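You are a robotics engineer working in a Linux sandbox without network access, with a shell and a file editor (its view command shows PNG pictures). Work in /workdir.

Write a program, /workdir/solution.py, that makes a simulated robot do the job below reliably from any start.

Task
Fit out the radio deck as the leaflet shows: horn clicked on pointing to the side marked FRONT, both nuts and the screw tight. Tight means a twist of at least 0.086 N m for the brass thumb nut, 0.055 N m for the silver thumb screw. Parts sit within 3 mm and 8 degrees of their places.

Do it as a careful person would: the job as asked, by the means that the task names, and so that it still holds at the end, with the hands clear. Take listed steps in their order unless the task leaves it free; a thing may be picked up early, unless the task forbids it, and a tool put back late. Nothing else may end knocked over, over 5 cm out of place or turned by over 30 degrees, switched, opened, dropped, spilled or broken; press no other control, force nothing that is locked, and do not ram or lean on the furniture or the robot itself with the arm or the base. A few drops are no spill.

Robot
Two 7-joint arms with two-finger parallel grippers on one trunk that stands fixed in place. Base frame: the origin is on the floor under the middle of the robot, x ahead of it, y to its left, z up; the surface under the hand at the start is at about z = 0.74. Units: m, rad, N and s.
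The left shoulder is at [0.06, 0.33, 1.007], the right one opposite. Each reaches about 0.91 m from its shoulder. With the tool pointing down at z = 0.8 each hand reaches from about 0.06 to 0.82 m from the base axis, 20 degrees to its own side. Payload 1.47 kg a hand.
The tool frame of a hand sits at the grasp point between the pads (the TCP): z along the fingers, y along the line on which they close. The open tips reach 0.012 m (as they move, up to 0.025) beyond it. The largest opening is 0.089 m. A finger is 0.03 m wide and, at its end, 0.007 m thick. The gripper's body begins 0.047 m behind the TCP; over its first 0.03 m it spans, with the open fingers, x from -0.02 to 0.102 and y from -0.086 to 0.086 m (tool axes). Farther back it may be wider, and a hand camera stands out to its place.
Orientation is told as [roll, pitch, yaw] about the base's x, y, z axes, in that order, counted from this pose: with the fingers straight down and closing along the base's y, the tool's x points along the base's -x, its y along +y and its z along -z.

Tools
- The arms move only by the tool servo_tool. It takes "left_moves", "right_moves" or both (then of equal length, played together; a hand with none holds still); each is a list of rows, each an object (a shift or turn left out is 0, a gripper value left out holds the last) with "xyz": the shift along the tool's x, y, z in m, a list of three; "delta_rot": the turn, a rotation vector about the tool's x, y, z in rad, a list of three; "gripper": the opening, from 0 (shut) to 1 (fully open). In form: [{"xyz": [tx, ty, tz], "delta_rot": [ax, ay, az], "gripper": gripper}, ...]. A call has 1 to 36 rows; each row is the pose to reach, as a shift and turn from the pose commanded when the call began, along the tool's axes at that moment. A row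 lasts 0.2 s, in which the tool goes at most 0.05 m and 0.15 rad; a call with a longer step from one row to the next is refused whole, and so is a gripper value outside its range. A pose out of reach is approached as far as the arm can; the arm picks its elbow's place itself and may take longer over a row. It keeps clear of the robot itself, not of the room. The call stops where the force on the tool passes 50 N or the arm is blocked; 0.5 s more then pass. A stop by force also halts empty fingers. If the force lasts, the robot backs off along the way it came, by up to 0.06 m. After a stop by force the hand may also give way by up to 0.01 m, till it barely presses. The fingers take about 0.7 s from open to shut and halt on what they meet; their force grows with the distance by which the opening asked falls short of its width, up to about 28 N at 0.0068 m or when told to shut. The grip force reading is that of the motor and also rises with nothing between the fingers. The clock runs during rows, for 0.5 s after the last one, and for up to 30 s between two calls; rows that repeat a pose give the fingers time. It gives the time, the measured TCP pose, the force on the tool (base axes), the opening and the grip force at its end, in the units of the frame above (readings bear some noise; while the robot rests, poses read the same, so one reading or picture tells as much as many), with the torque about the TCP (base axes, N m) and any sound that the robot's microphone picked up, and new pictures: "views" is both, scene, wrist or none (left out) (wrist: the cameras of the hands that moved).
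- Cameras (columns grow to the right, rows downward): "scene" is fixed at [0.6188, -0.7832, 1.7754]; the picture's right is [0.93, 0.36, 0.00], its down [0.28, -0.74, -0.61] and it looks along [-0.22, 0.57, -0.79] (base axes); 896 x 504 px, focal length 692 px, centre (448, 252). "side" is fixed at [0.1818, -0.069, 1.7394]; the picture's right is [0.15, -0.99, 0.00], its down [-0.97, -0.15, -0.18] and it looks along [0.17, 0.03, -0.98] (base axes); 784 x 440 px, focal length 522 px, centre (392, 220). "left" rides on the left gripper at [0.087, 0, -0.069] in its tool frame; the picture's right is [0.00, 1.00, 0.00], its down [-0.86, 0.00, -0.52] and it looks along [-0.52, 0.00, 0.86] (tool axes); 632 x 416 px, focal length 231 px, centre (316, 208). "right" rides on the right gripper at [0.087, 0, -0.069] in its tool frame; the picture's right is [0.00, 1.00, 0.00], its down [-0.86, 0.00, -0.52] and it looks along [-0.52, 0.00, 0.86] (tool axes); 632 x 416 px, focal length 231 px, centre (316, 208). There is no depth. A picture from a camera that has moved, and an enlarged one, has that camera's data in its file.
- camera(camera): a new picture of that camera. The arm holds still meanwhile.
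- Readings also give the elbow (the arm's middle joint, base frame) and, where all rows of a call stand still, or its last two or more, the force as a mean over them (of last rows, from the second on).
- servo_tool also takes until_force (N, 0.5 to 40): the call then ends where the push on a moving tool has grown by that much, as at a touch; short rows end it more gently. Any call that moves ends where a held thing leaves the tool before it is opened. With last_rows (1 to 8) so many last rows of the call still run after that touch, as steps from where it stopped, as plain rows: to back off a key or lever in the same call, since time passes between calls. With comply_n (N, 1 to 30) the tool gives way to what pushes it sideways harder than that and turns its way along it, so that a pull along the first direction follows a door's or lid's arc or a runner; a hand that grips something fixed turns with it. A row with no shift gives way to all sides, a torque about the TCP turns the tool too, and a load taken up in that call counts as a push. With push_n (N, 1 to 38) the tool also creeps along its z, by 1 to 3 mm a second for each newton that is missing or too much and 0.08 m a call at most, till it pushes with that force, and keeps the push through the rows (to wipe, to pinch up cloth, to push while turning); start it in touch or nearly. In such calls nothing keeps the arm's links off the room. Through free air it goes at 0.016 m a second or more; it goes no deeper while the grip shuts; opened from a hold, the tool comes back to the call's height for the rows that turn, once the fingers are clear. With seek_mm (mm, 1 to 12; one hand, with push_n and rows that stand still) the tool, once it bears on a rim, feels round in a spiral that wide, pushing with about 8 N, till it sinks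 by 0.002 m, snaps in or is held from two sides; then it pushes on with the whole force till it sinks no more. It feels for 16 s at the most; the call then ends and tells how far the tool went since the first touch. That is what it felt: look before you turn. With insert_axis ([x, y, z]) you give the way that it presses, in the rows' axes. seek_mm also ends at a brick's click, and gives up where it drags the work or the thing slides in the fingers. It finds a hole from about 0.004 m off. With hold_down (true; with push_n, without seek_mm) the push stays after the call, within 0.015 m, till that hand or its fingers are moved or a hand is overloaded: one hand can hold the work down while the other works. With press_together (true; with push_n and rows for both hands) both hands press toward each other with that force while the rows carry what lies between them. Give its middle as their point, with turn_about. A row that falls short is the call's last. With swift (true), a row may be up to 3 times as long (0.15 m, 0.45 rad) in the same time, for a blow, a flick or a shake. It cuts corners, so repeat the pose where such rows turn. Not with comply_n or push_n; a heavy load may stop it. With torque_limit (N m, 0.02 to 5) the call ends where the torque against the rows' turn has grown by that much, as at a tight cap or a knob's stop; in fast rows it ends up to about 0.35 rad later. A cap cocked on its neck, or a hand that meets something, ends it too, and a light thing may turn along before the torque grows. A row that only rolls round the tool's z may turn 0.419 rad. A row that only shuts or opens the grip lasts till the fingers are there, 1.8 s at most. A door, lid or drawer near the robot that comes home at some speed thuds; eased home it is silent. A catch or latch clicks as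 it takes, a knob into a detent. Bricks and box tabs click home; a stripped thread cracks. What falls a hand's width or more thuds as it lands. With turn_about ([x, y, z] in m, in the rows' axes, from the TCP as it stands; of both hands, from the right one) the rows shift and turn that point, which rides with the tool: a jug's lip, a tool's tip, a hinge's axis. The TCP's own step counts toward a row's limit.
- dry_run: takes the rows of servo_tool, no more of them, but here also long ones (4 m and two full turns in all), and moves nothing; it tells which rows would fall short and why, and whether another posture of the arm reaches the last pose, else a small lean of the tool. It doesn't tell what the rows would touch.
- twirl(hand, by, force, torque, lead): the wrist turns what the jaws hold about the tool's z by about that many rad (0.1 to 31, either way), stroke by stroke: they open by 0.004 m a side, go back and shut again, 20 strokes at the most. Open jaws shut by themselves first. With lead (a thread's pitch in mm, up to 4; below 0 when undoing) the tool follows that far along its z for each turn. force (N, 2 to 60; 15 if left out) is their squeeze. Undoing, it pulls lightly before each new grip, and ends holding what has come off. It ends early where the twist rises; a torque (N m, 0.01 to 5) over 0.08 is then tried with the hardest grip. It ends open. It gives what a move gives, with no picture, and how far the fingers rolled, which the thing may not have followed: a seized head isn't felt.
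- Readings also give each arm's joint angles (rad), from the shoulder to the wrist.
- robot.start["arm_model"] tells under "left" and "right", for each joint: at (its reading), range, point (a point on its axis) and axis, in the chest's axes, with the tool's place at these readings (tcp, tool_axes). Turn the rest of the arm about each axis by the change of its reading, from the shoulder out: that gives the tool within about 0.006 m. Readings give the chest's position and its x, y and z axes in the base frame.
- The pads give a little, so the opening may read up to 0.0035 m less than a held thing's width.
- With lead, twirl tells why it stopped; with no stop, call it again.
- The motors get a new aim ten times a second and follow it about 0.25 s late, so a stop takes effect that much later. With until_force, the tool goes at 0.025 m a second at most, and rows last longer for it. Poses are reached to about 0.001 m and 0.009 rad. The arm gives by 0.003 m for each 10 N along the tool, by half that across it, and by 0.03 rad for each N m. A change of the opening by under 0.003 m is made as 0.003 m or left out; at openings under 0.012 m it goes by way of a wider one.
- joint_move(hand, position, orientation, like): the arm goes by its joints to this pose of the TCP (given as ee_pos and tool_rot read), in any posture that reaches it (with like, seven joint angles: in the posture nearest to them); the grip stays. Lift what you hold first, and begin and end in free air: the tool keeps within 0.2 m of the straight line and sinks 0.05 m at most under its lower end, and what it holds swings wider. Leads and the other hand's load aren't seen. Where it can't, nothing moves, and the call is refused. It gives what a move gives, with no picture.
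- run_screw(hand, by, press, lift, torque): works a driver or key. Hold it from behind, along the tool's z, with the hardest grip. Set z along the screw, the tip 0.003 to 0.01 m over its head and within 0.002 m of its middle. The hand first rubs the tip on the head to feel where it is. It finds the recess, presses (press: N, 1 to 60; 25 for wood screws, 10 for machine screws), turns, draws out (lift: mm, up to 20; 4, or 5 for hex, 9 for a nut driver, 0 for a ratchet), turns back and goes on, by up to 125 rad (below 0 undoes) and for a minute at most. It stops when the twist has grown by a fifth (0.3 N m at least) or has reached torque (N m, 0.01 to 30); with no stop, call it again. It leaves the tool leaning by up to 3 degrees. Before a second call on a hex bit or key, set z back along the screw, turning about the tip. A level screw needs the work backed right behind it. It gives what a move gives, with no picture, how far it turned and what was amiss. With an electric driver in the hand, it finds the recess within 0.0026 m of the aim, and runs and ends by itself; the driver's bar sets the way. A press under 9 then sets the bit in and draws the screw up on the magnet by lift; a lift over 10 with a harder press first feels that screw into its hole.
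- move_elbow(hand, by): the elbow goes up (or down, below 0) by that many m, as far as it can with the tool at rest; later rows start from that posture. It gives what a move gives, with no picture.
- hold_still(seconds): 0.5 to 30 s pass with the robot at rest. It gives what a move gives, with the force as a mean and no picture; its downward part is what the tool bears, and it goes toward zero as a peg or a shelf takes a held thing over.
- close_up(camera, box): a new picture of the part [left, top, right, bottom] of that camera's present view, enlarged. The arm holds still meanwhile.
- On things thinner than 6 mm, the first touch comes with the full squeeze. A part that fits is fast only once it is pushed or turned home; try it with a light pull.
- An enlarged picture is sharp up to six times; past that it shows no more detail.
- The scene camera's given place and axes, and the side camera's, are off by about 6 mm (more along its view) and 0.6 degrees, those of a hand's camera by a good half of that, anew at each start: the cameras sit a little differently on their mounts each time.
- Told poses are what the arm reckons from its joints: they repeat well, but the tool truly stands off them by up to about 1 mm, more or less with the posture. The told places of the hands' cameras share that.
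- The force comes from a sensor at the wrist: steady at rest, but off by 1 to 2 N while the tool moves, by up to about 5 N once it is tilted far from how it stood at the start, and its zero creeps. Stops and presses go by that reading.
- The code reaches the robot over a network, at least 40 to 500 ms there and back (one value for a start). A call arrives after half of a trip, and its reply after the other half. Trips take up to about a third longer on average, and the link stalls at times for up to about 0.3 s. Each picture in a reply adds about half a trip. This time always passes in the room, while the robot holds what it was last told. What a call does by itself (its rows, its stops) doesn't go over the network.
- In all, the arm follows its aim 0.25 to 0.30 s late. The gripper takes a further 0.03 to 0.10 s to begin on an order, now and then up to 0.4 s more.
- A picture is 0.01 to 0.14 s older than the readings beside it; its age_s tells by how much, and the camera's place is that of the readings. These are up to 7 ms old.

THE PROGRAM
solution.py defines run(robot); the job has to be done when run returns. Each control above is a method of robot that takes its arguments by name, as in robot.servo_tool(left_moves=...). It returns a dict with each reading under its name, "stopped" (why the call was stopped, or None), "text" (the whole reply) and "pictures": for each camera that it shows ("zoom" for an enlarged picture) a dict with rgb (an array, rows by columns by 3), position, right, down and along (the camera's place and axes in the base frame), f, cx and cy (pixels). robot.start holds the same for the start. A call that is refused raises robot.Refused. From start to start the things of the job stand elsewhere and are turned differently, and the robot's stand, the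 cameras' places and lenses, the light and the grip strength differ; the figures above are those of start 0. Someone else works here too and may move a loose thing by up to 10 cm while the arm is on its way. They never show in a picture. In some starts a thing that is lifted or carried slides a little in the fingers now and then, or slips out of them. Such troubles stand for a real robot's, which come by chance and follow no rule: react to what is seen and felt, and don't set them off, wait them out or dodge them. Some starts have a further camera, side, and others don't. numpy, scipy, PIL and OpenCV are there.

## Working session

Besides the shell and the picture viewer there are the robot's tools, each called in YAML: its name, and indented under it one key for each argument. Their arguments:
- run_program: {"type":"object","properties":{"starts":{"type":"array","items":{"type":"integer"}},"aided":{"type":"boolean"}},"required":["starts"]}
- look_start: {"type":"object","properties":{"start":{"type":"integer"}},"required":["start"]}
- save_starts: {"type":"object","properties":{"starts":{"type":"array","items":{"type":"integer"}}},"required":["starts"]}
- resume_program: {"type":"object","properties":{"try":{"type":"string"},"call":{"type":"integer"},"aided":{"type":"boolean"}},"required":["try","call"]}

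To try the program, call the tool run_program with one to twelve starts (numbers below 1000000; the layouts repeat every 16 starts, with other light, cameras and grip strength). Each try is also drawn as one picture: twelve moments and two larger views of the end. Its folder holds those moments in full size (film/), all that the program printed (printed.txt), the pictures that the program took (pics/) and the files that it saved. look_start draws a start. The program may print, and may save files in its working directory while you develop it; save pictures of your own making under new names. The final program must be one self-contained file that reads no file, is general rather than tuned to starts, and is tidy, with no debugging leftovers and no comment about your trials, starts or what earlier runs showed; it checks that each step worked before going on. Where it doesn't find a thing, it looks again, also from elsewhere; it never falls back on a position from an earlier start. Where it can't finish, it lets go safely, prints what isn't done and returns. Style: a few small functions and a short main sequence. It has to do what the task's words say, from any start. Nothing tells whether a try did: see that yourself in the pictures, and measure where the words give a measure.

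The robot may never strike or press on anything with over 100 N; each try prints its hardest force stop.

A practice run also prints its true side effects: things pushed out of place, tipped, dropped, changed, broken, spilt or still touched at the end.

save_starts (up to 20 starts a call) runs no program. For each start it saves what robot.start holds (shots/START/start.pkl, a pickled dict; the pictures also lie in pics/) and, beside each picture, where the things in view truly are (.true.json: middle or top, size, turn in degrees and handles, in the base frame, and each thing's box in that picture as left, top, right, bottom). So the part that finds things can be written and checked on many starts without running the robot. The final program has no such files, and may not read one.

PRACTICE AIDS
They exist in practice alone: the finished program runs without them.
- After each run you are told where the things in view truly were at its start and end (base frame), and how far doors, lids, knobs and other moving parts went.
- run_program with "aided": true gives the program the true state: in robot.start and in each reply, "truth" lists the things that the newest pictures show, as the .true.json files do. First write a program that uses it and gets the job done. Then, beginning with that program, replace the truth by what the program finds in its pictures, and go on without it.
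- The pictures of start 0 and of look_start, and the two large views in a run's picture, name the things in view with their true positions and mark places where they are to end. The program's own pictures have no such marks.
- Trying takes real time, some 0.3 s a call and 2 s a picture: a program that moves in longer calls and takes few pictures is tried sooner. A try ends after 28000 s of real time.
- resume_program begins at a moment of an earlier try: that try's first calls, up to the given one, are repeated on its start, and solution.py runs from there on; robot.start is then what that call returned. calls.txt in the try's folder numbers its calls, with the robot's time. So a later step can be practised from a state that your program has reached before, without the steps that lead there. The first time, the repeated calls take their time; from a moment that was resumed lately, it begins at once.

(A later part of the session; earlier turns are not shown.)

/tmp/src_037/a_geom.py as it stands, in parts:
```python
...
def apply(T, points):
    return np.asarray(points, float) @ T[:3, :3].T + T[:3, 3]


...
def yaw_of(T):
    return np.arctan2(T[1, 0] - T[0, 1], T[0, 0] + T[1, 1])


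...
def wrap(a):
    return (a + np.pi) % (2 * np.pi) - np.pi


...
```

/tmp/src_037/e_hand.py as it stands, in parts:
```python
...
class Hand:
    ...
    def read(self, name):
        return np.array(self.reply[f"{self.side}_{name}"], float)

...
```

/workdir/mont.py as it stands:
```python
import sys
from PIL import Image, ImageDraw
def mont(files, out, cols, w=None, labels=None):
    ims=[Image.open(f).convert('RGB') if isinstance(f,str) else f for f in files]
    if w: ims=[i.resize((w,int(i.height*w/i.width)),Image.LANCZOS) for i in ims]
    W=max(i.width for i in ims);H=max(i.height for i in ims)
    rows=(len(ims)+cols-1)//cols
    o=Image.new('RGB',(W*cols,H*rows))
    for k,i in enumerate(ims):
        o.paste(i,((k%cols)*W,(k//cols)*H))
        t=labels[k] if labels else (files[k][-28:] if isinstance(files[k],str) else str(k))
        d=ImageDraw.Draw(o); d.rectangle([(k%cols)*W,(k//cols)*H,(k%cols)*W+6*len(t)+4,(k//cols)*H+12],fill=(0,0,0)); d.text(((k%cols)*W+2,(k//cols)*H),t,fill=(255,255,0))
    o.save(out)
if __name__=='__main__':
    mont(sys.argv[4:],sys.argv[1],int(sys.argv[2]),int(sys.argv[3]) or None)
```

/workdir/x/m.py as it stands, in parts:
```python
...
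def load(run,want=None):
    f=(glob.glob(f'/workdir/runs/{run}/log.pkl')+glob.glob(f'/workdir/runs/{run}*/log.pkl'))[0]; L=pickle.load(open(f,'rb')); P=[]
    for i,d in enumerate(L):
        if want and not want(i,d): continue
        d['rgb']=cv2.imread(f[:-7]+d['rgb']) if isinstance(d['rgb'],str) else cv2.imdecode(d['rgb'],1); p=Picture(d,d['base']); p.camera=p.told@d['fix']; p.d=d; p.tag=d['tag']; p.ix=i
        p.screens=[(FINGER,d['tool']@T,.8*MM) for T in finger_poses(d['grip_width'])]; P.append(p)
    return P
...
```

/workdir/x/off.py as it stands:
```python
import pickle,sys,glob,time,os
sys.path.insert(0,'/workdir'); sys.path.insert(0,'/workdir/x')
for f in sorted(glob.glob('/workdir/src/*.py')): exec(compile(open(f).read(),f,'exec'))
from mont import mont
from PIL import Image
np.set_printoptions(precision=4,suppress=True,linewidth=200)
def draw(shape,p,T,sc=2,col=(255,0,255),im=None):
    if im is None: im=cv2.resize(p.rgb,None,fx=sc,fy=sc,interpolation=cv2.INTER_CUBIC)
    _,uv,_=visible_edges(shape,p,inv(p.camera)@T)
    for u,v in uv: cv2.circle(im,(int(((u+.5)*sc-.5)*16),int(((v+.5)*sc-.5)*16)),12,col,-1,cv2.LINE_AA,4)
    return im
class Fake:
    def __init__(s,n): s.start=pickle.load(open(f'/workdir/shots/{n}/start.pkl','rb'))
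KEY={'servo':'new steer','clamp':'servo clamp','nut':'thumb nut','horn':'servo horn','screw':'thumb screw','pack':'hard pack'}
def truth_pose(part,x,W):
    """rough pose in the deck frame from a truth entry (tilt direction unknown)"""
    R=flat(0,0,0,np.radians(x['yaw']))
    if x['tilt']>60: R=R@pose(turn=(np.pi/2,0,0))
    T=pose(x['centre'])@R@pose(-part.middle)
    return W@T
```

```bash
cd /workdir && sed -n '/SNAP to_horn/,$p' runs/037_start7/full.txt | cut -c1-230 | head -60
```

```text
SNAP to_horn call 473
take right lean0 spot[0.  3.2] [477] horn est [-134.51   63.82    0.04] r[-0.   0.  -0.4] | true-est [ 0.1 -0.5 -1. ] yaw -0 tilt 0 #94
    until_force [479] t 863.1 tool [-134.7   63.8   27.4] F [-0.2  0.3  0. ] T [-0.03 -0.03  0.  ] w 0.0235 
    until_force [481] t 866.4 part [-134.7   63.7   25.4] F [-0.1  0.4 -0.6] T [-0.06 -0.01  0.01] w 0.014 
    until_force [501] t 879.1 part [-57.2   0.4  60.3] F [-0.3  0.   0.3] T [ 0.   -0.04  0.  ] w 0.014 stopped in row 3 (right hand): touch
    push_n,comply_n [502] t 881.7 part [-57.4   0.6  60.3] F [ 0.  -0.3  4.9] T [-0.04 -0.04  0.  ] w 0.014 
    push_n,seek_mm [504] t 899.8 part [-59.2  -0.8  57.6] F [-0.4 -1.3  4.5] T [-0.02 -0.08  0.  ] w 0.014 the right tool went since the first touch: [-0.0003, 0.0021, -0.0025]
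measure [510] horn est [-58.06  -0.08  57.18] r[ 0.4 -0.2 -9.6] | true-est [-0.8 -0.4 -0.6] yaw -9 tilt 6 #108
measure [515] horn est [-58.    -0.14  57.51] r[ 8.7 -0.1 -0.5] | true-est [-2.8  0.4  0.5] yaw -9 tilt 6 #110
    until_force [522] t 920.5 tool [-57.5   0.2  89.3] F [-0.3  0.3  0.4] T [-0.03 -0.06  0.  ] w 0.0 stopped in row 4 (right hand): touch
    push_n,comply_n [523] t 923.2 tool [-57.6   0.6  89.1] F [-0.2  0.  11.1] T [-0.01 -0.05  0.  ] w 0.0 
   [525] ['heard: snap']
    push_n,comply_n [525] t 926.9 tool [-56.8  -0.7  88.2] F [-2.2 -1.6 23.7] T [-0.06  0.03  0.  ] w 0.0 heard: snap
measure [530] horn est [-58.55   0.02  57.12] r[ 0.   0.2 -8.4] | true-est [ 0.2 -0.3 -1.6] yaw -8 tilt 0 #113
measure [535] horn est [-58.17   0.29  57.09] r[-0.   0.  -8.1] | true-est [ 0.  -0.4 -1.5] yaw -8 tilt 0 #115
measure [540] horn est [-57.85  -0.87  55.46] r[ 0.7  0.  -7.3] | true-est [-0.7  0.6  0.2] yaw -8 tilt 0 #117
horn: it does not sit in its seat
take left lean0 spot[0.  3.2] [560] horn est [-61.05  -1.02  52.94] r[ 0.  -0.  -8.3] | true-est [ 2.2 -0.5  2.1] yaw -8 tilt 0 #120
    until_force [562] t 993.9 tool [-63.1 -11.3  79.6] F [0.6 0.4 0. ] T [-0.04  0.08  0.02] w 0.0456 
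    until_force [564] t 996.4 part [-61.5  -2.7  52.9] F [-3.1  2.2  1.5] T [0.04 0.17 0.12] w 0.0359 stopped in row 2 (left hand): touch
horn: it does not come loose
take left lean15 spot[-9.   3.2] [572] horn est [-60.39  -2.64  54.84] r[ 0.   0.  -7.7] | true-est [ 0.4 -0.8  0.2] yaw -7 tilt 0 #121
    until_force [574] t 1013.8 tool [-65.4 -12.6  82.9] F [ 0.4  0.6 -0.1] T [-0.07  0.04  0.04] w 0.0473 
    until_force [576] t 1016.6 part [-61.2  -3.   55.8] F [-2.   2.7  0.8] T [-0.09  0.05  0.07] w 0.0359 stopped in row 3 (left hand): touch
horn: it does not come loose
take left lean0 spot[-9.   3.2] [584] horn est [-60.75  -3.12  54.84] r[ 0.  -0.  -7.3] | true-est [ 0.7 -0.3  0.2] yaw -7 tilt 0 #122
    until_force [586] t 1034.5 tool [-71.6 -12.1  81. ] F [ 0.5  0.1 -0.1] T [0.   0.07 0.03] w 0.0473 
    until_force [588] t 1037.1 part [-61.7  -4.8  55.1] F [-3.9  3.1  1.8] T [0.04 0.13 0.11] w 0.0359 stopped in row 2 (left hand): touch
horn: it does not come loose
take left lean45 spot[-12.5   5. ] [596] horn est [-61.46  -5.54  54.84] r[-0.   0.  -6.8] | true-est [0.3 0.1 0.2] yaw -7 tilt 0 #123
    until_force [598] t 1059.9 tool [-60.6  -0.3  84.6] F [ 2.3 -2.3  0.6] T [-0.11  0.03  0.07] w 0.024 
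    until_force [600] t 1062.7 part [-61.9  -8.1  54.6] F [-1.5  0.9  0.7] T [ 0.11  0.08 -0.05] w 0.014 stopped in row 3 (left hand): touch
horn: it does not come loose
take left lean0 spot[-11.    3.8] [608] horn est [-61.56  -6.49  54.84] r[-0.   0.  -6.6] | true-est [-0.7  0.1  0.2] yaw -6 tilt 0 #124
    until_force [610] t 1082.7 tool [-62.6 -17.1  83.8] F [-1.   0.3  3.6] T [-0.01 -0.03  0.02] w 0.0224 
    until_force [612] t 1085.4 part [-62.9 -10.   55.5] F [-4.7  3.3  3. ] T [0.05 0.19 0.07] w 0.014 stopped in row 3 (left hand): touch
horn: it does not come loose
Stopped: the horn could not be fitted. Not done: horn, screw, pack.
```

```bash
cd /workdir && cat x/m.py; sed -n '/SNAP to_horn/,/SNAP to_screw/p' runs/037_start27/full.txt | cut -c1-230 | head -60
```

```text
"""m.py runs(comma) selection(tags or indices, comma) cols width [nofit]"""
exec(open('/workdir/x/off.py').read())
SH={p.name:p.shape for p in make_parts()}; SH['deck']=DECK; SH['finger']=FINGER
def load(run,want=None):
    f=(glob.glob(f'/workdir/runs/{run}/log.pkl')+glob.glob(f'/workdir/runs/{run}*/log.pkl'))[0]; L=pickle.load(open(f,'rb')); P=[]
    for i,d in enumerate(L):
        if want and not want(i,d): continue
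        d['rgb']=cv2.imread(f[:-7]+d['rgb']) if isinstance(d['rgb'],str) else cv2.imdecode(d['rgb'],1); p=Picture(d,d['base']); p.camera=p.told@d['fix']; p.d=d; p.tag=d['tag']; p.ix=i
        p.screens=[(FINGER,d['tool']@T,.8*MM) for T in finger_poses(d['grip_width'])]; P.append(p)
    return P
if __name__=='__main__' and sys.argv[0].endswith('m.py'):
    ims=[];lab=[]
    for run in sys.argv[1].split(','):
        sel=sys.argv[2].split(',')
        if ':' in run: run,sel=run.split(':')[0],run.split(':')[1:]
        if sel[0]=='list':
            lo,hi=map(int,(sel[1:]+['0','9999'])[:2]) if len(sel)!=2 else (int(sel[1]),9999)
            load(run,lambda i,d:print(f"{i}:{d['tag']}@{d['call']}",end=' ') if lo<=d['call']<=hi else None); print(); sys.exit()
        for a in list(sel):
            if '-' in a: lo,hi=a.split('-'); sel+=[str(k) for k in range(int(lo),int(hi)+1)]
        for p in load(run,lambda i,d:d['tag'] in sel or str(i) in sel):
            if p.tag in sel or str(p.ix) in sel:
                im=cv2.resize(p.rgb,None,fx=2,fy=2,interpolation=cv2.INTER_CUBIC); best={}
                for n,T,s in p.d['fits']:
                    if n not in best or s>=best[n][1]-.02: best[n]=(T,s)
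                if len(sys.argv)<=5:
                    for n,(T,s) in best.items():
                        if n in SH and n!='finger': draw(SH[n],p,p.camera@T,im=im,col=(255,0,255) if n!='deck' else (0,255,255))
                ims.append(Image.fromarray(im)); lab.append(f"{run} {p.ix} {p.tag} c{p.d['call']} "+' '.join(f'{n}:{s:.2f}' for n,(T,s) in best.items()))
    mont(ims,'/workdir/v/a.png',int(sys.argv[3]),int(sys.argv[4]),labels=lab)
SNAP to_horn call 505
take right lean0 spot[0. 5.] [510] horn est [-152.86   60.48   -0.26] r[ 0.  0. 12.] | true-est [ 1.  -0.7 -0.7] yaw 8 tilt 5 #95
    until_force [512] t 1090.7 tool [-150.3   50.3   24.4] F [-0.2  0.6  0.5] T [-0.1  -0.04  0.  ] w 0.0456 
    until_force [514] t 1095.0 part [-153.1   61.    25.4] F [-0.3  0.6  0.6] T [-0.09 -0.05  0.  ] w 0.0364 
    until_force [521] t 1110.8 part [-153.2  -20.2    0.9] F [-0.1  0.7  0.9] T [-0.1  -0.01 -0.01] w 0.0364 stopped in row 9 (right hand): touch
take right lean5 spot[0.  3.2] [532] horn est [-153.68  -19.58    0.35] r[  1.7   6.4 146.5] | true-est [ 0.3 -0.6 -0.2] yaw 146 tilt 5 #99
    until_force [534] t 1136.9 tool [-152.8  -17.8   27.7] F [-0.5  0.8  0.5] T [-0.12 -0.08  0.01] w 0.0241 
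    until_force [536] t 1141.1 part [-153.6  -19.7   25.3] F [-0.3  0.8  0.4] T [-0.12 -0.05  0.  ] w 0.0139 
    until_force [553] t 1165.5 part [-57.8   0.1  58.7] F [-0.8  2.1 -0.1] T [-0.04 -0.03  0.01] w 0.0139 stopped in row 3 (right hand): touch
measure [558] horn est [-57.86   1.03  56.22] r[-0.2 -0.5 -8.5] | true-est [ 1.5 -1.1 -0.4] yaw -9 tilt 6 #111
measure [563] horn est [-57.48   0.38  57.27] r[  0.3   0.  -11.7] | true-est [ 1.6 -0.4 -1.1] yaw -9 tilt 6 #113
measure [568] horn est [-57.99   0.63  55.64] r[-0.3 -0.2 -7.7] | true-est [ 1.5 -0.8  0.1] yaw -9 tilt 6 #115
horn: it does not sit in its seat
take right lean6 spot[0.  3.2] [578] horn est [-57.57   0.89  58.33] r[ 5.4 -1.4 -8.7] | true-est [ 1.4 -0.8 -1.5] yaw -9 tilt 6 #117
    until_force [580] t 1212.6 tool [-58.3  -1.1  85.7] F [-0.4  0.2  0.4] T [-0.03 -0.05  0.  ] w 0.0252 
    until_force [582] t 1216.6 part [-58.    0.6  84.7] F [-0.4  0.4  0.3] T [-0.06 -0.07  0.  ] w 0.0139 
    until_force [594] t 1230.8 part [-57.6   0.8  60.6] F [-0.5  0.5  0.7] T [-0.09 -0.06  0.  ] w 0.0139 stopped in row 3 (right hand): touch
    push_n,comply_n [595] t 1233.8 part [-58.1   1.2  58.1] F [-0.9  0.1  5.6] T [-0.1  -0.04  0.  ] w 0.0139 
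measure [601] horn est [-57.92   0.76  57.6 ] r[9.2 0.2 1.8] | true-est [ 1.5 -0.4  0.2] yaw 3 tilt 6 #127
    until_force [608] t 1254.7 tool [-57.8   0.7  89.3] F [-0.3  0.7  0.9] T [-0.09 -0.06  0.  ] w 0.0 stopped in row 4 (right hand): touch
    push_n,comply_n [609] t 1257.7 tool [-57.9   0.8  89. ] F [-0.7  0.4 10.8] T [-0.11 -0.07  0.  ] w 0.0 
   [611] ['heard: snap']
    push_n,comply_n [611] t 1262.2 tool [-57.1  -0.4  87.8] F [ 0.1  0.7 20. ] T [-0.12 -0.03  0.01] w 0.0 heard: snap
measure [616] horn est [-57.88   0.58  56.31] r[0.  0.1 2.1] | true-est [ 1.6 -0.5 -1.3] yaw 2 tilt 0 #130
SNAP to_screw call 616
```

```bash
cd /workdir && cat > x/t18.py <<'E'
"""t18.py runs key : truth of a part at each picture near its seat"""
import sys,glob,pickle,numpy as np
exec(open('/workdir/x/off.py').read())
key=sys.argv[2]
for f in sorted(sum([glob.glob(f'/workdir/runs/{r}/log.pkl') for r in sys.argv[1].split(',')],[])):
    L=pickle.load(open(f,'rb')); o=[]; last=None
    for i,d in enumerate(L):
        th=d['truth']
        if th is None: continue
        th=th if isinstance(th,list) else th['things']
        t=[t for t in th if key in t['name']]
        if not t: continue
        t=t[0]; c=apply(d['base'],t['centre'])*1e3
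        if c[2]<40: continue
        s=f"{wrap(np.radians(t['yaw'])+yaw_of(d['base']))*57.3:.0f}/{t['tilt']}/z{c[2]:.0f}"
        if s!=last: o.append(f"{d['tag'][:6]}{d['call']}:{s}")
        last=s
    print(f.split('/')[-2],' '.join(o[:12]))
E
python x/t18.py '037_*,034_*' 'servo horn'
```

```text
034_start11 fit_fi9:-81/5/z754 see_he542:1/2/z72 see_de545:1/1/z72 see_he547:1/1/z65 see_de548:1/1/z66 see_he550:-0/2/z65 see_he553:-0/2/z64 see_de554:-0/2/z65 see_he557:-0/2/z60 see_de560:1/6/z60 see_de575:1/0/z59 recogn585:1/0/z60
034_start12 fit_fi11:162/5/z754 see_he501:1/2/z73 see_he504:1/1/z71 see_he507:1/1/z65 see_he510:1/1/z64 see_he513:1/1/z65 see_he516:1/1/z61 see_de519:-1/6/z60 see_de535:3/0/z60 recogn546:3/0/z59 recogn567:3/0/z60 see_he586:3/0/z59
034_start14 fit_fi11:154/0/z754 see_he561:-1/1/z71 see_he567:-0/1/z64 see_he573:-2/2/z60 see_de576:-2/6/z60 see_de592:-1/0/z59 recogn602:-0/0/z59 measur646:-1/0/z59
034_start15 fit_fi10:-124/5/z754 see_he581:0/2/z73 see_he584:-0/2/z73 see_he587:-0/2/z66 see_he593:1/2/z65 see_he597:1/2/z61 see_de600:-0/6/z61 see_de615:-1/0/z60
034_start19 fit_fi11:-90/0/z754 see_he462:1/1/z72 see_he467:1/1/z64 see_he470:1/0/z64 see_he475:1/0/z60 see_de478:2/6/z60 see_de493:3/0/z59 see_he550:2/0/z60 measur611:2/0/z59
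034_start20 fit_fi10:-90/0/z754 see_he517:1/1/z71 see_he520:-0/1/z70 see_he523:-0/0/z65 see_he526:-0/1/z64 see_he529:-0/1/z61 see_de532:-4/6/z60 measur538:-5/6/z60 measur543:-4/6/z60 see_de557:-4/0/z59 measur558:-4/0/z60 measur661:-4/0/z59
034_start23 fit_fi11:-90/0/z754 see_he523:-1/0/z71 see_he526:0/0/z71 see_he529:-0/0/z64 see_he532:-1/0/z64 see_he535:-0/0/z60 see_de538:-0/6/z60 see_de553:-2/0/z59 recogn582:-1/0/z60 see_he597:-2/0/z60
034_start24 fit_fi11:-90/0/z754 see_he503:-0/1/z71 see_he509:-0/1/z65 see_he512:0/0/z65 see_he515:-0/1/z65 see_he519:0/1/z60 see_de522:-1/6/z60 see_de537:-1/0/z59 recogn547:-1/0/z60 recogn570:-1/0/z59 see_he586:-2/0/z59 see_he599:-1/0/z59
034_start25 fit_fi11:-90/0/z754 see_he488:1/1/z72 see_he491:-0/1/z72 see_he494:-0/1/z64 see_de495:-0/1/z65 see_he497:-0/1/z60 see_de500:-3/6/z60 see_de515:-3/0/z59 see_he546:-2/0/z59 see_de595:-3/0/z59 recogn605:-3/0/z60 see_he636:-3/0/z59
034_start4 fit_fi10:-90/0/z754 see_he545:-0/1/z73 see_he551:-0/1/z66 see_he557:0/1/z67 see_he561:-0/1/z63 see_de564:1/6/z62 see_de579:1/0/z61 recogn589:1/0/z60 recogn612:1/0/z61 see_he629:1/0/z60 measur685:0/0/z61 recogn695:1/0/z60
034_start7 fit_fi9:-90/0/z754 see_he495:1/1/z72 see_he498:0/1/z72 see_he501:0/1/z64 see_he507:1/1/z65 see_he513:1/1/z60 see_de516:1/6/z60 see_de531:2/0/z59
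034_start8 fit_fi11:-90/0/z754 see_he545:-0/1/z71 see_he548:-0/1/z72 see_he551:1/1/z66 see_he554:1/1/z65 see_he557:-0/1/z65 see_he561:1/1/z60 see_de564:-2/6/z60 see_de579:-2/0/z60 see_he741:-3/0/z60 measur754:-3/0/z61
037_start27 fit_fi9:-81/5/z754 see_he542:0/2/z72 see_he545:1/2/z72 see_he548:-1/2/z66 see_he551:-0/2/z65 see_he554:-1/2/z62 see_de557:-9/6/z60 see_he583:-11/4/z86 see_he587:-1/0/z71 see_he592:-0/0/z64 see_he597:-0/0/z60 see_de600:3/6/z60
037_start28 fit_fi11:162/5/z754 see_he490:-1/2/z73 see_he493:-1/2/z72 see_he496:0/2/z65 see_he499:1/2/z61 see_de502:-2/6/z60 see_de518:-1/0/z60 recogn530:-0/0/z59 recogn551:-1/0/z60 see_he646:-1/0/z59 measur662:-1/0/z60
037_start29 fit_fi9:-90/0/z754 see_he505:1/1/z72 see_he508:1/1/z73 see_he511:1/0/z66 see_he514:1/0/z63 see_de517:1/6/z61 see_de532:2/0/z60 see_he584:1/0/z60 measur588:2/0/z60 measur670:1/0/z59
037_start30 fit_fi11:154/0/z754 see_he535:1/2/z73 see_he538:-0/1/z72 see_he541:-0/2/z64 see_he547:-0/1/z64 see_he554:-0/0/z61 see_de557:-4/6/z60 see_de582:-3/0/z60 recogn593:-3/0/z59 see_he633:-2/0/z59 see_de686:-4/0/z59
037_start31 fit_fi10:-124/5/z754 see_he471:0/1/z72 see_he474:-0/1/z72 see_he477:-0/1/z65 see_de478:-0/1/z66 see_he480:-0/1/z61 see_de483:-1/6/z61 see_de498:-0/0/z60 see_de583:-1/0/z60
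037_start32 fit_fi10:-90/0/z754 see_he550:-0/1/z72 see_he556:-0/2/z65 see_he559:-0/2/z61 see_de562:2/6/z61 see_de577:0/0/z60 measur578:1/0/z60 see_he599:0/0/z60 see_he605:0/0/z59 see_he608:1/0/z60 measur612:1/0/z59 see_de661:0/0/z60
037_start33 fit_fi11:135/0/z754 see_he491:1/4/z73 see_de492:1/3/z73 see_he494:1/3/z72 see_he497:1/4/z66 see_he500:4/3/z62 see_he502:4/3/z72 see_de503:4/3/z71 see_he505:3/2/z71 see_he508:1/2/z66 see_he511:1/2/z65 see_he519:2/1/z62
037_start34 fit_fi10:-90/0/z754 see_he540:-0/2/z73 see_he543:-1/1/z73 see_he546:-0/1/z65 see_he558:-0/1/z61 see_de561:-1/6/z61 see_de576:-1/0/z60 see_de661:-2/0/z60
037_start35 fit_fi11:-90/0/z754 see_he498:-0/1/z72 see_he501:1/1/z71 see_he504:-0/1/z65 see_he507:-0/1/z64 see_he510:-0/1/z61 see_de513:1/6/z61 measur514:0/6/z60 see_de528:1/0/z59 see_he615:0/0/z59 see_he618:0/0/z60 see_de677:1/0/z60
037_start36 fit_fi11:-90/0/z754 see_he478:1/1/z71 see_he481:0/1/z72 see_de482:0/1/z71 see_he484:1/1/z65 see_he490:1/1/z60 see_de493:-0/6/z60 see_de508:-0/0/z59 measur509:-0/0/z60 recogn518:0/0/z59 recogn540:-0/0/z60 recogn630:0/0/z59
037_start37 fit_fi10:133/19/z755
037_start7 fit_fi9:-90/0/z754 see_he486:-0/1/z72 see_he492:-0/1/z65 see_he495:-1/1/z64 see_he498:0/1/z65 see_he506:-1/1/z61 see_de509:-9/6/z60 see_de529:-8/0/z59 recogn572:-7/0/z59 recogn608:-6/0/z59
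```

```bash
cd /workdir && ls x; grep -l "snap'" x/*.py; grep -h "heard: snap" runs/0[0-2]*/*.txt 2>/dev/null | cut -c1-200 | head -30; cat x/r3.py
```

```text
M15.npy
M7.npy
c1.py
c2.py
c3.py
c4.py
c5.py
c6.py
c7.py
c8.py
c9.py
cal7.npy
deck7.pkl
deck7b.pkl
dev.py
devlog.py
e1.py
e10.py
e2.py
e3.py
e4.py
e5.py
e6.py
e7.py
e8.py
e9.py
full.py
lib0.py
m.py
mount15.npy
off.py
q.py
q2.py
r1.py
r2.py
r3.py
t1.py
t10.py
t11.py
t12.py
t13.py
t14.py
t15.py
t16.py
t17.py
t18.py
t2.py
t3.py
t4.py
t5.py
t6.py
t7.py
t8.py
t9.py
tab.py
    push_n,comply_n [399] t 759.7 tool [-58.9   0.4  87.1] F [ 0.  -0.2 21.9] T [-0.11  0.11 -0.04] w 0.0 heard: snap
   [504] ['heard: snap']
    push_n,comply_n [504] t 872.2 tool [-57.7   0.1  87.9] F [ 0.2 -0.3 21.7] T [0.05 0.04 0.02] w 0.0 heard: snap
   [459] ['heard: snap']
    push_n,comply_n [459] t 805.6 tool [-58.2   0.9  88.5] F [-0.3 -0.7 22.3] T [ 0.15  0.04 -0.02] w 0.0 heard: snap
def run(robot):
    job=restore(robot,'034_start15/snap_to_servo.pkl')
    for h in job.hands: h.gripped=0
    global YAWS
    keep=YAWS
    for k,yaw in ((4,None),(2,None),(5,0.8),(1,None),(0,None),(4,0.7),(5,0.5)):
        part=job.parts[k]; before=part.place; hand=job.hand
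        YAWS=keep if yaw is None else yaw_of(part.pose)+np.array([yaw,yaw+np.pi]) if k==4 else np.arctan2(part.pose[1,2],part.pose[0,2])+np.array([yaw,yaw+np.pi])
        try: draw_out(job,part)
        except Trouble as e: print(e)
        YAWS=keep; seen=part.pose is not None
        search(job,[part],job.hand.tool[:3,3]); print(part.name,seen,'moved',None if part.pose is None else ((part.place-before)*1e3).round(1))
    dump()
```

```bash
cd /workdir && python x/m.py 037_start7:108:110:113,037_start27:111:113:115 x 3 560
```

```text
(no output)
```

View /workdir/v/a.png

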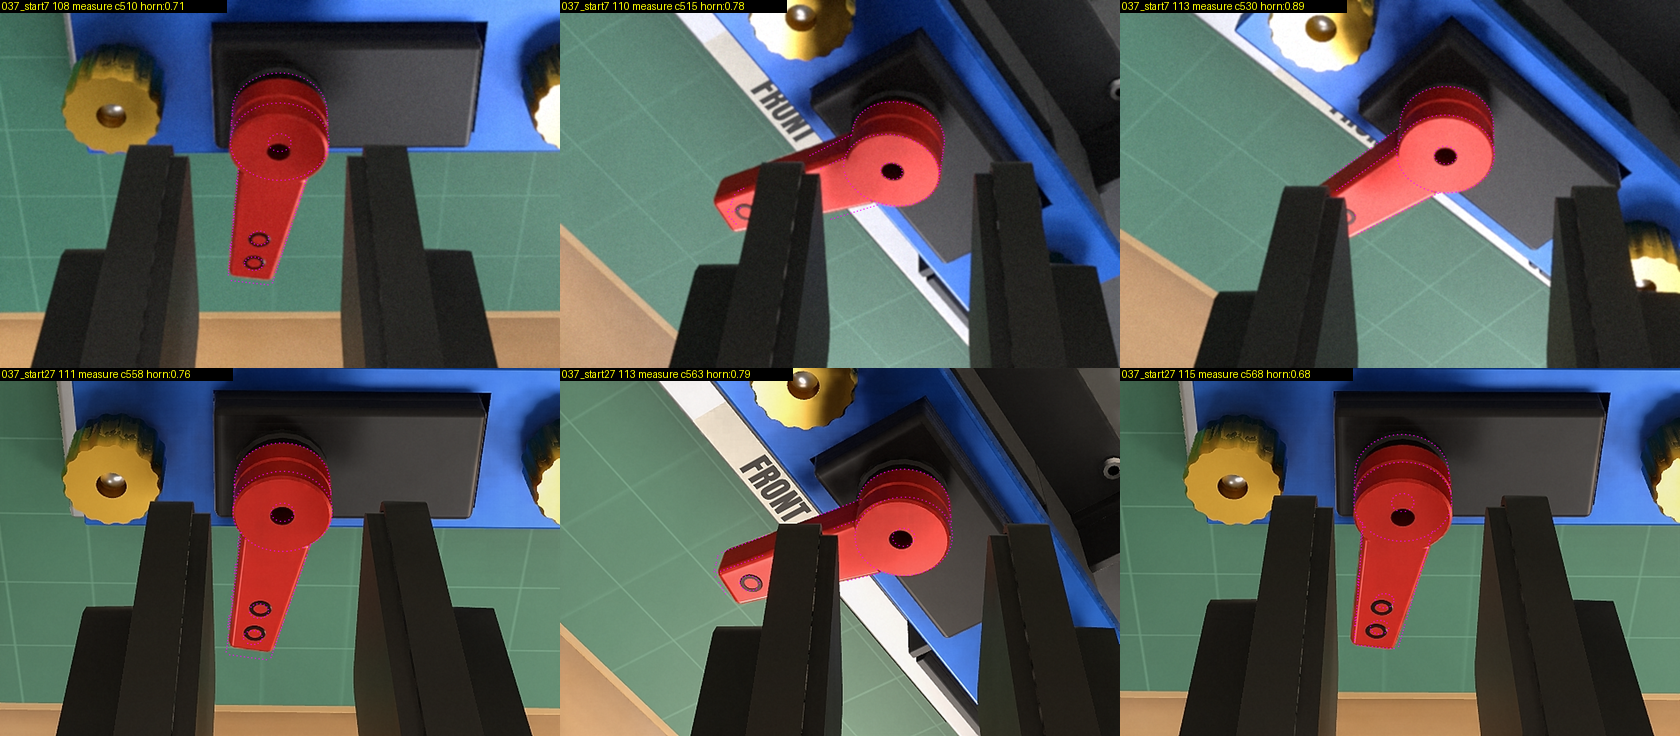

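```bash
cd /workdir && grep -n "push_n" x/e[0-9]*.py | cut -c1-220 | head -20; grep -l "horn" x/e*.py
```

```text
x/e6.py:13:            hand.follow([hand.tool]*8,push_n=f,insert_axis=(-hand.tool[2,:3]).tolist()); print(hand.reply.keys() if f==6 else '')
x/e5.py
x/e6.py
x/e7.py
x/e9.py
```

```bash
cd /workdir && cat x/e6.py | head -40; grep -l "e6\|push" runs/0[01]*/printed.txt | head; grep -il snap runs/0[01]*/*.txt | head
```

```text
def run(robot):
    job=restore(robot,'014_start0/snap_in_second.pkl'); hand=job.hands[1]; part=job.parts[3]
    try:
        let_go(hand,part); t0=_time.time()
        hand=tighten(job,part,.0537,.72,.115); print('real',_time.time()-t0)
        inspect(job,hand,part,.050,.0003,.003); tell(hand,part,'inspect')
        servo=job.parts[0]; inspect(job,hand,servo,.0157,.001,.0001); tell(hand,servo,'servo')
        for p in job.parts[4:6]: p.seat[:2,3]=apply(servo.pose,(-.01,0,.044))[:2]
        snap('nuts'); part=job.parts[4]
        hand,goal=fetch(job,part); print(part.name,hand.side,'held',show(part.held))
        insert(job,hand,part,goal,.0585); tell(hand,part,'in'); snap('in_horn')
        for f in (6,10,15,20,26):
            hand.follow([hand.tool]*8,push_n=f,insert_axis=(-hand.tool[2,:3]).tolist()); print(hand.reply.keys() if f==6 else '')
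        see_held(hand,part); tell(hand,part,'pushed'); let_go(hand,part); inspect(job,hand,part,.0553,.0003,.003); tell(hand,part,'inspect'); snap('horn')
    finally: dump()
runs/014_start0/printed.txt
runs/018_start0/printed.txt
runs/019_start0/printed.txt
runs/007_start0/printed.txt
runs/007_start4/printed.txt
runs/007_start7/printed.txt
runs/008_start0/printed.txt
runs/008_start1/printed.txt
runs/008_start10/printed.txt
runs/008_start14/printed.txt
runs/008_start2/printed.txt
runs/008_start5/printed.txt
runs/008_start7/printed.txt
```

```bash
cd /workdir && for r in 015 016 017 018 019; do echo == $r; grep -n "push_n\|pushed\|heard\|horn" runs/${r}_start0/printed.txt | cut -c1-200 | head -24; done
```

```text
== 015
== 016
== 017
== 018
11:horn right held [ 0.07  0.   25.97] r[126.9 127.2   0.5]
13:    push_n,comply_n [381] t 741.2 part [-59.4   1.4  58.6] F [0.3 1.  4.6] T [-0.08  0.1  -0.04] w 0.014 
14:    push_n,seek_mm [382] t 755.6 part [-59.1   0.9  58.6] F [0.7 1.  0.2] T [-0.07  0.07 -0.04] w 0.014 the right tool went since the first touch: [-0.0007, -0.0004, 0.0001] | stopped in row 10 (ri
16:    push_n,comply_n [401] t 768.2 part [-59.3   1.3  58.5] F [0.3 0.8 4.8] T [-0.06  0.11 -0.04] w 0.014 
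17:    push_n,seek_mm [402] t 785.0 part [-58.8   0.7  58.5] F [2.6 2.9 2.5] T [ 0.01 -0.02 -0.04] w 0.014 the right tool went since the first touch: [-0.0006, -0.0005, 0.0]
18:in [403] horn est [-57.93  -0.3   58.67] r[ 0.1 -0.2 -0.7] | true-est [-0.9  0.7 -0.6] yaw -0 tilt 1
19:SNAP in_horn call 403
20:    push_n [404] t 787.4 part [-58.9   0.8  58.4] F [0.4 0.8 7.2] T [-0.09  0.04 -0.05] w 0.014 
22:    push_n [405] t 789.7 part [-58.8   0.9  58.4] F [-1.  -0.4 10.9] T [-0.16  0.08 -0.07] w 0.014 
24:    push_n [406] t 791.9 part [-58.9   1.   58.3] F [-1.5 -1.2 15.4] T [-0.23  0.09 -0.07] w 0.014 
26:    push_n [407] t 794.1 part [-59.    1.2  58.2] F [-3.8 -2.9 21.1] T [-0.34  0.13 -0.08] w 0.014 
28:    push_n [408] t 796.4 part [-59.3   1.6  58.2] F [-5.5 -4.4 26.1] T [-0.41  0.17 -0.1 ] w 0.014 
30:pushed [409] horn est [-58.34   0.65  58.52] r[ 0.3 -0.4  0.2] | true-est [-0.7  0.7 -0.4] yaw 1 tilt 1
37:    see_held(hand,part); tell(hand,part,'pushed'); let_go(hand,part); inspect(job,hand,part,.0553,.0003,.003); tell(hand,part,'inspect'); snap('horn')
== 019
1:    push_n [404] t 786.6 part [-58.7   0.8  58.6] F [-1.6 -1.1 12.5] T [-0.17  0.1  -0.07] w 0.014 
3:    push_n [405] t 788.1 part [-58.7   1.2  58.6] F [-0.4  0.  11.6] T [-0.12  0.03 -0.04] w 0.014 
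5:    push_n [406] t 789.5 part [-59.    1.7  58.4] F [ 0.2  0.5 11.6] T [-0.15  0.05 -0.05] w 0.014 
7:    push_n [407] t 790.9 part [-59.    1.8  58.4] F [ 1.3  1.  11.1] T [-0.13  0.02 -0.02] w 0.014 
9:    push_n [408] t 792.3 part [-59.    1.9  58.4] F [ 1.1  0.6 10.9] T [-0.11  0.01 -0.01] w 0.014 
11:    push_n [409] t 793.7 part [-59.    1.9  58.4] F [ 1.1  0.7 11.1] T [-0.16  0.01 -0.02] w 0.014 
13:    push_n [410] t 795.2 part [-59.1   1.5  58.4] F [-0.9 -0.2 11.9] T [-0.19  0.07 -0.05] w 0.014 
15:    push_n [411] t 796.6 part [-59.2   1.3  58.4] F [-0.9 -0.3 11.8] T [-0.14  0.08 -0.05] w 0.014 
17:    push_n [412] t 798.0 part [-59.    1.2  58.4] F [-1.3 -0.1 12. ] T [-0.16  0.05 -0.06] w 0.014 
19:    push_n [413] t 799.5 part [-59.    1.   58.4] F [-0.9  0.  11.8] T [-0.19  0.06 -0.08] w 0.014 
21:    push_n [414] t 800.9 part [-59.    1.   58.4] F [-0.6 -0.4 11.8] T [-0.17  0.04 -0.06] w 0.014 
23:    push_n [415] t 802.4 part [-59.2   0.9  58.4] F [-0.4 -0.5 11.5] T [-0.18  0.07 -0.07] w 0.014 
25:    push_n [416] t 803.8 part [-59.2   1.   58.4] F [-0.8 -0.3 11.7] T [-0.16  0.04 -0.07] w 0.014 
27:    push_n [417] t 805.2 part [-59.2   1.1  58.4] F [-1.1  0.4 11.5] T [-0.24  0.04 -0.08] w 0.014 
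29:    push_n [418] t 806.6 part [-59.3   1.1  58.4] F [-1.1  0.1 11.8] T [-0.18  0.06 -0.08] w 0.014 
31:    push_n [419] t 808.0 part [-59.3   1.   58.4] F [-0.8 -0.1 11.8] T [-0.17  0.09 -0.08] w 0.014 
33:    push_n [420] t 809.5 part [-59.4   1.8  58.4] F [-0.6  0.  11.6] T [-0.14  0.05 -0.05] w 0.014 
35:    push_n [421] t 810.9 part [-59.3   2.2  58.4] F [ 0.3  0.2 12.7] T [-0.17 -0.01 -0.03] w 0.014 
37:wiggled [422] horn est [-58.4    0.97  58.26] r[ 0.6 -0.   0.3] | true-est [-0.6  0.4 -0.1] yaw 1 tilt 1
38:    push_n [423] t 813.3 part [-59.3   2.3  58.3] F [-3.2 -2.7 21.7] T [-0.35  0.1  -0.07] w 0.014 
39:    push_n [424] t 815.5 part [-59.4   2.4  58.2] F [-6.8 -5.6 31.2] T [-0.51  0.2  -0.09] w 0.014 
40:    push_n [425] t 817.7 part [-59.7   3.   58.3] F [-9.5 -7.6 37.8] T [-0.64  0.24 -0.11] w 0.014 
63:pushed [426] horn est [-58.65   2.04  58.29] r[ 0.7 -0.4  0.2] | true-est [-1.4  0.4 -1.1] yaw 1 tilt 1
64:let go [429] horn est [-59.65   3.01  58.32] r[ 0.7 -0.5  0.3] | true-est [ 3.6 -0.6 -1.1] yaw 18 tilt 6
```

```bash
cd /workdir && sed -n '/SNAP to_horn/,$p' runs/037_start33/full.txt | cut -c1-250 | head -64
```

```text
SNAP to_horn call 462
found [476] horn est [-146.69  -32.61   -0.26] r[   0.    -0.  -165.6] | true-est [-0.8 -0.6 -0.3] yaw -166 tilt 5 #98
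take left lean5 spot[0.  3.2] [481] horn est [-147.15  -32.66    0.33] r[   0.8   -6.9 -165.8] | true-est [-0.4 -0.9  0. ] yaw -166 tilt 5 #99
    until_force [483] t 867.7 tool [-146.9  -30.8   28.1] F [0.4 0.3 0.3] T [-0.06  0.06 -0.01] w 0.0236 
    until_force [485] t 871.1 part [-147.2  -32.7   25.2] F [ 0.   0.1 -0.4] T [-0.02  0.   -0.02] w 0.014 
    until_force [499] t 888.9 part [-58.3   0.   58.7] F [-1.6  1.1 -0.2] T [-0.03  0.07 -0.01] w 0.014 stopped in row 3 (left hand): touch
    until_force [501] t 890.6 part [-58.    0.7  68.6] F [0.3 0.1 0.2] T [-0.04  0.04 -0.02] w 0.014 
    until_force [516] t 900.2 part [-57.7   0.5  60.1] F [0.5 0.2 0.3] T [-0.03  0.1  -0.01] w 0.014 stopped in row 3 (left hand): touch
    push_n,comply_n [517] t 902.9 part [-57.3   1.   60. ] F [ 1.9 -0.3  3.3] T [-0.06  0.08 -0.01] w 0.014 
measure [523] horn est [-58.7    0.77  57.64] r[8.7 0.4 2.5] | true-est [ 0.6 -1.2  0.4] yaw 4 tilt 6 #120
    until_force [530] t 918.6 tool [-57.1   0.1  89.2] F [0.1 0.1 0.7] T [-0.02  0.   -0.02] w 0.0 stopped in row 4 (left hand): touch
    push_n,comply_n [531] t 921.3 tool [-57.    0.6  88.9] F [-0.9  0.3 12.4] T [ 0.06  0.02 -0.02] w 0.0 
   [533] ['heard: snap']
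    push_n,comply_n [533] t 925.0 tool [-57.4   0.1  87.8] F [-1.2  1.  22.7] T [ 0.01  0.09 -0.02] w 0.0 heard: snap
measure [538] horn est [-58.62   0.47  56.28] r[ 0.3 -0.3  4. ] | true-est [ 0.2 -1.4 -0.7] yaw 5 tilt 0 #123
SNAP to_screw call 538
take right lean0 spot[0. 5.] [546] screw est [141.37 -50.93  -0.26] r[ 0. -0. 15.] | true-est [-1.1  2.2  0.9] yaw -0 tilt 0 #124
    until_force [548] t 953.4 tool [140.7 -50.3  33.9] F [-0.4  0.5  0.4] T [-0.06 -0.07 -0.01] w 0.0228 
    until_force [550] t 956.8 part [140.9 -51.5  24.6] F [-0.6 -0.1  0.4] T [ 0.02 -0.12 -0.02] w 0.012 
    until_force [563] t 968.0 part [-58.4   0.7  61.8] F [-0.3  0.   0.9] T [ 0.   -0.06 -0.01] w 0.012 stopped in row 3 (right hand): touch
measure [568] screw est [-58.11   1.4   62.14] r[ 0.3  0.6 29.7] | true-est [-1.9  2.1  1.4] yaw 15 tilt 3 #134
    until_force [573] t 977.5 tool [-58.8   0.8  89.5] F [-0.4  0.1  0.6] T [ 0.   -0.08 -0.02] w 0.0168 
    twirl [579] t 991.4 tool [-59.4   0.6  89.7] F [0.  0.1 0.3] T [ 0.   -0.03 -0.02] w 0.0 fingers rolled: 0.0 | strokes: 0 | stopped: the jaws are shut, and hold nothing
measure [584] screw est None #137
measure [589] screw est None #139
measure [594] screw est None #141
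screw: it does not sit in its seat
found [618] screw est [-33.42 115.84  -3.7 ] r[ 60.8 -81.1 -81.1] | true-est [-1.  -1.5 -1.2] yaw 76 tilt 90 #150
screw: no hand has a clear way to take it
found [630] screw est [-33.05 116.39  -3.7 ] r[ 61.7 -80.  -80. ] | true-est [-1.3 -1.8 -1.2] yaw 76 tilt 90 #154
screw: no hand has a clear way to take it
found [645] screw est [-33.48 116.29  -3.11] r[ 62.1 -79.4 -79.4] | true-est [-0.8 -1.6 -1.8] yaw 76 tilt 90 #161
screw: no hand has a clear way to take it
found [677] screw est [-33.42 116.23  -2.4 ] r[ 61.9 -79.7 -79.7] | true-est [-1.7 -0.5 -2.9] yaw 76 tilt 90 #175
screw: no hand has a clear way to take it
found [695] screw est [-33.44 116.31  -2.02] r[ 61.9 -79.6 -79.6] | true-est [-1.7 -0.6 -3.2] yaw 76 tilt 90 #184
screw: no hand has a clear way to take it
Stopped: the screw could not be fitted. Not done: screw, pack.
```

```bash
cd /workdir && sed -n '/SNAP to_servo/,$p' runs/037_start37/full.txt | cut -c1-250 | head -40; python x/m.py 037_start37 list
```

```text
SNAP to_servo call 96
take left lean0 spot[0. 7.] [104] servo est [-297.99   48.79   -0.36] r[  -0.    -0.  -116.1] | true-est [ 0.6 -0.  -0.8] yaw -116 tilt 0 #34
    until_force [106] t 212.8 tool [-297.8   48.6   47.3] F [ 0.1 -0.1  0.1] T [0.   0.01 0.  ] w 0.0296 
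    until_force [108] t 216.4 part [-297.6   48.7   24.7] F [ 0.2  0.1 -1. ] T [-0.01  0.02  0.  ] w 0.0199 
   [112 t225.2] servo_tool stopped=stopped in row 6 (left hand): the held thing left the tool; the commanded pose is now the measured one
servo: it slipped in the fingers
measure [117] servo est None #37
measure [122] servo est None #39
measure [127] servo est None #41
found [174] servo est None #51
servo: it is nowhere to be seen
found [212] servo est None #60
servo: it is nowhere to be seen
found [256] servo est None #69
servo: it is nowhere to be seen
found [293] servo est None #79
servo: it is nowhere to be seen
found [304] servo est [-68.57  51.1   18.63] r[-84.5  59.8 -84.4] | true-est [-1.3 -1.  -0. ] yaw -91 tilt 90 #82
take left lean22 spot[0.  3.2] [308] servo est [-69.58  50.07  18.36] r[-84.3  56.7 -86.2] | true-est [-0.3 -0.3 -0.5] yaw -91 tilt 90 #83
    until_force [310] t 694.0 tool [-46.2  56.1  35.7] F [ 0.3  0.4 -0.9] T [-0.07  0.1   0.02] w 0.0648 
    until_force [312] t 697.0 part [-69.9  49.5  43.1] F [ 0.3  0.2 -1.7] T [-0.04  0.1  -0.01] w 0.0547 
   [315 t700.2] servo_tool stopped=stopped in row 5 (left hand): the held thing left the tool; the commanded pose is now the measured one
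servo: it slipped in the fingers
Stopped: the servo could not be fitted. Not done: servo, clamp, first nut, second nut, horn, screw, pack.
0:fit_fingers@10 1:find_deck@11 2:find_deck@12 3:calibrate@17 4:fit_fingers@21 5:calibrate@22 6:fit_fingers@26 7:calibrate@27 8:calibrate@31 9:calibrate@42 10:fit_fingers@46 11:calibrate@47 12:fit_fingers@51 13:calibrate@52 14:calibrate@56 15:search@66 16:recognise@67 17:recognise@68 18:recognise@69 19:recognise@70 20:recognise@71 21:recognise@72 22:recognise@73 23:recognise@74 24:recognise@75 25:search@79 26:recognise@80 27:recognise@81 28:recognise@82 29:recognise@83 30:recognise@84 31:search@94 32:recognise@95 33:recognise@96 34:recognise@104 35:see_held@109 36:see_deck@116 37:measure@117 38:see_deck@121 39:measure@122 40:see_deck@126 41:measure@127 42:recognise@128 43:search@137 44:search@146 45:recognise@147 46:search@151 47:recognise@152 48:search@157 49:search@168 50:recognise@169 51:search@174 52:search@181 53:search@185 54:recognise@186 55:search@191 56:search@200 57:recognise@201 58:search@206 59:recognise@207 60:search@212 61:search@218 62:search@222 63:recognise@223 64:search@232 65:search@240 66:recognise@241 67:search@250 68:recognise@251 69:search@256 70:search@262 71:search@266 72:recognise@267 73:search@271 74:recognise@272 75:search@281 76:recognise@282 77:search@287 78:recognise@288 79:search@293 80:search@299 81:search@303 82:recognise@304 83:recognise@308 84:see_held@313 85:recognise@319 
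```

```bash
cd /workdir && python x/m.py 037_start33:124:126:128:130:132:134:135:137:150 x 3 560; python x/m.py 037_start33 list,540,620
```

```text
124:recognise@546 125:see_held@551 126:see_held@555 127:see_deck@556 128:see_held@558 129:see_deck@559 130:see_held@561 131:see_deck@562 132:see_held@564 133:see_deck@567 134:measure@568 135:see_deck@572 136:see_deck@583 137:measure@584 138:see_deck@588 139:measure@589 140:see_deck@593 141:measure@594 142:recognise@600 143:search@604 144:recognise@605 145:recognise@606 146:recognise@607 147:recognise@608 148:search@616 149:recognise@617 150:recognise@618 
```

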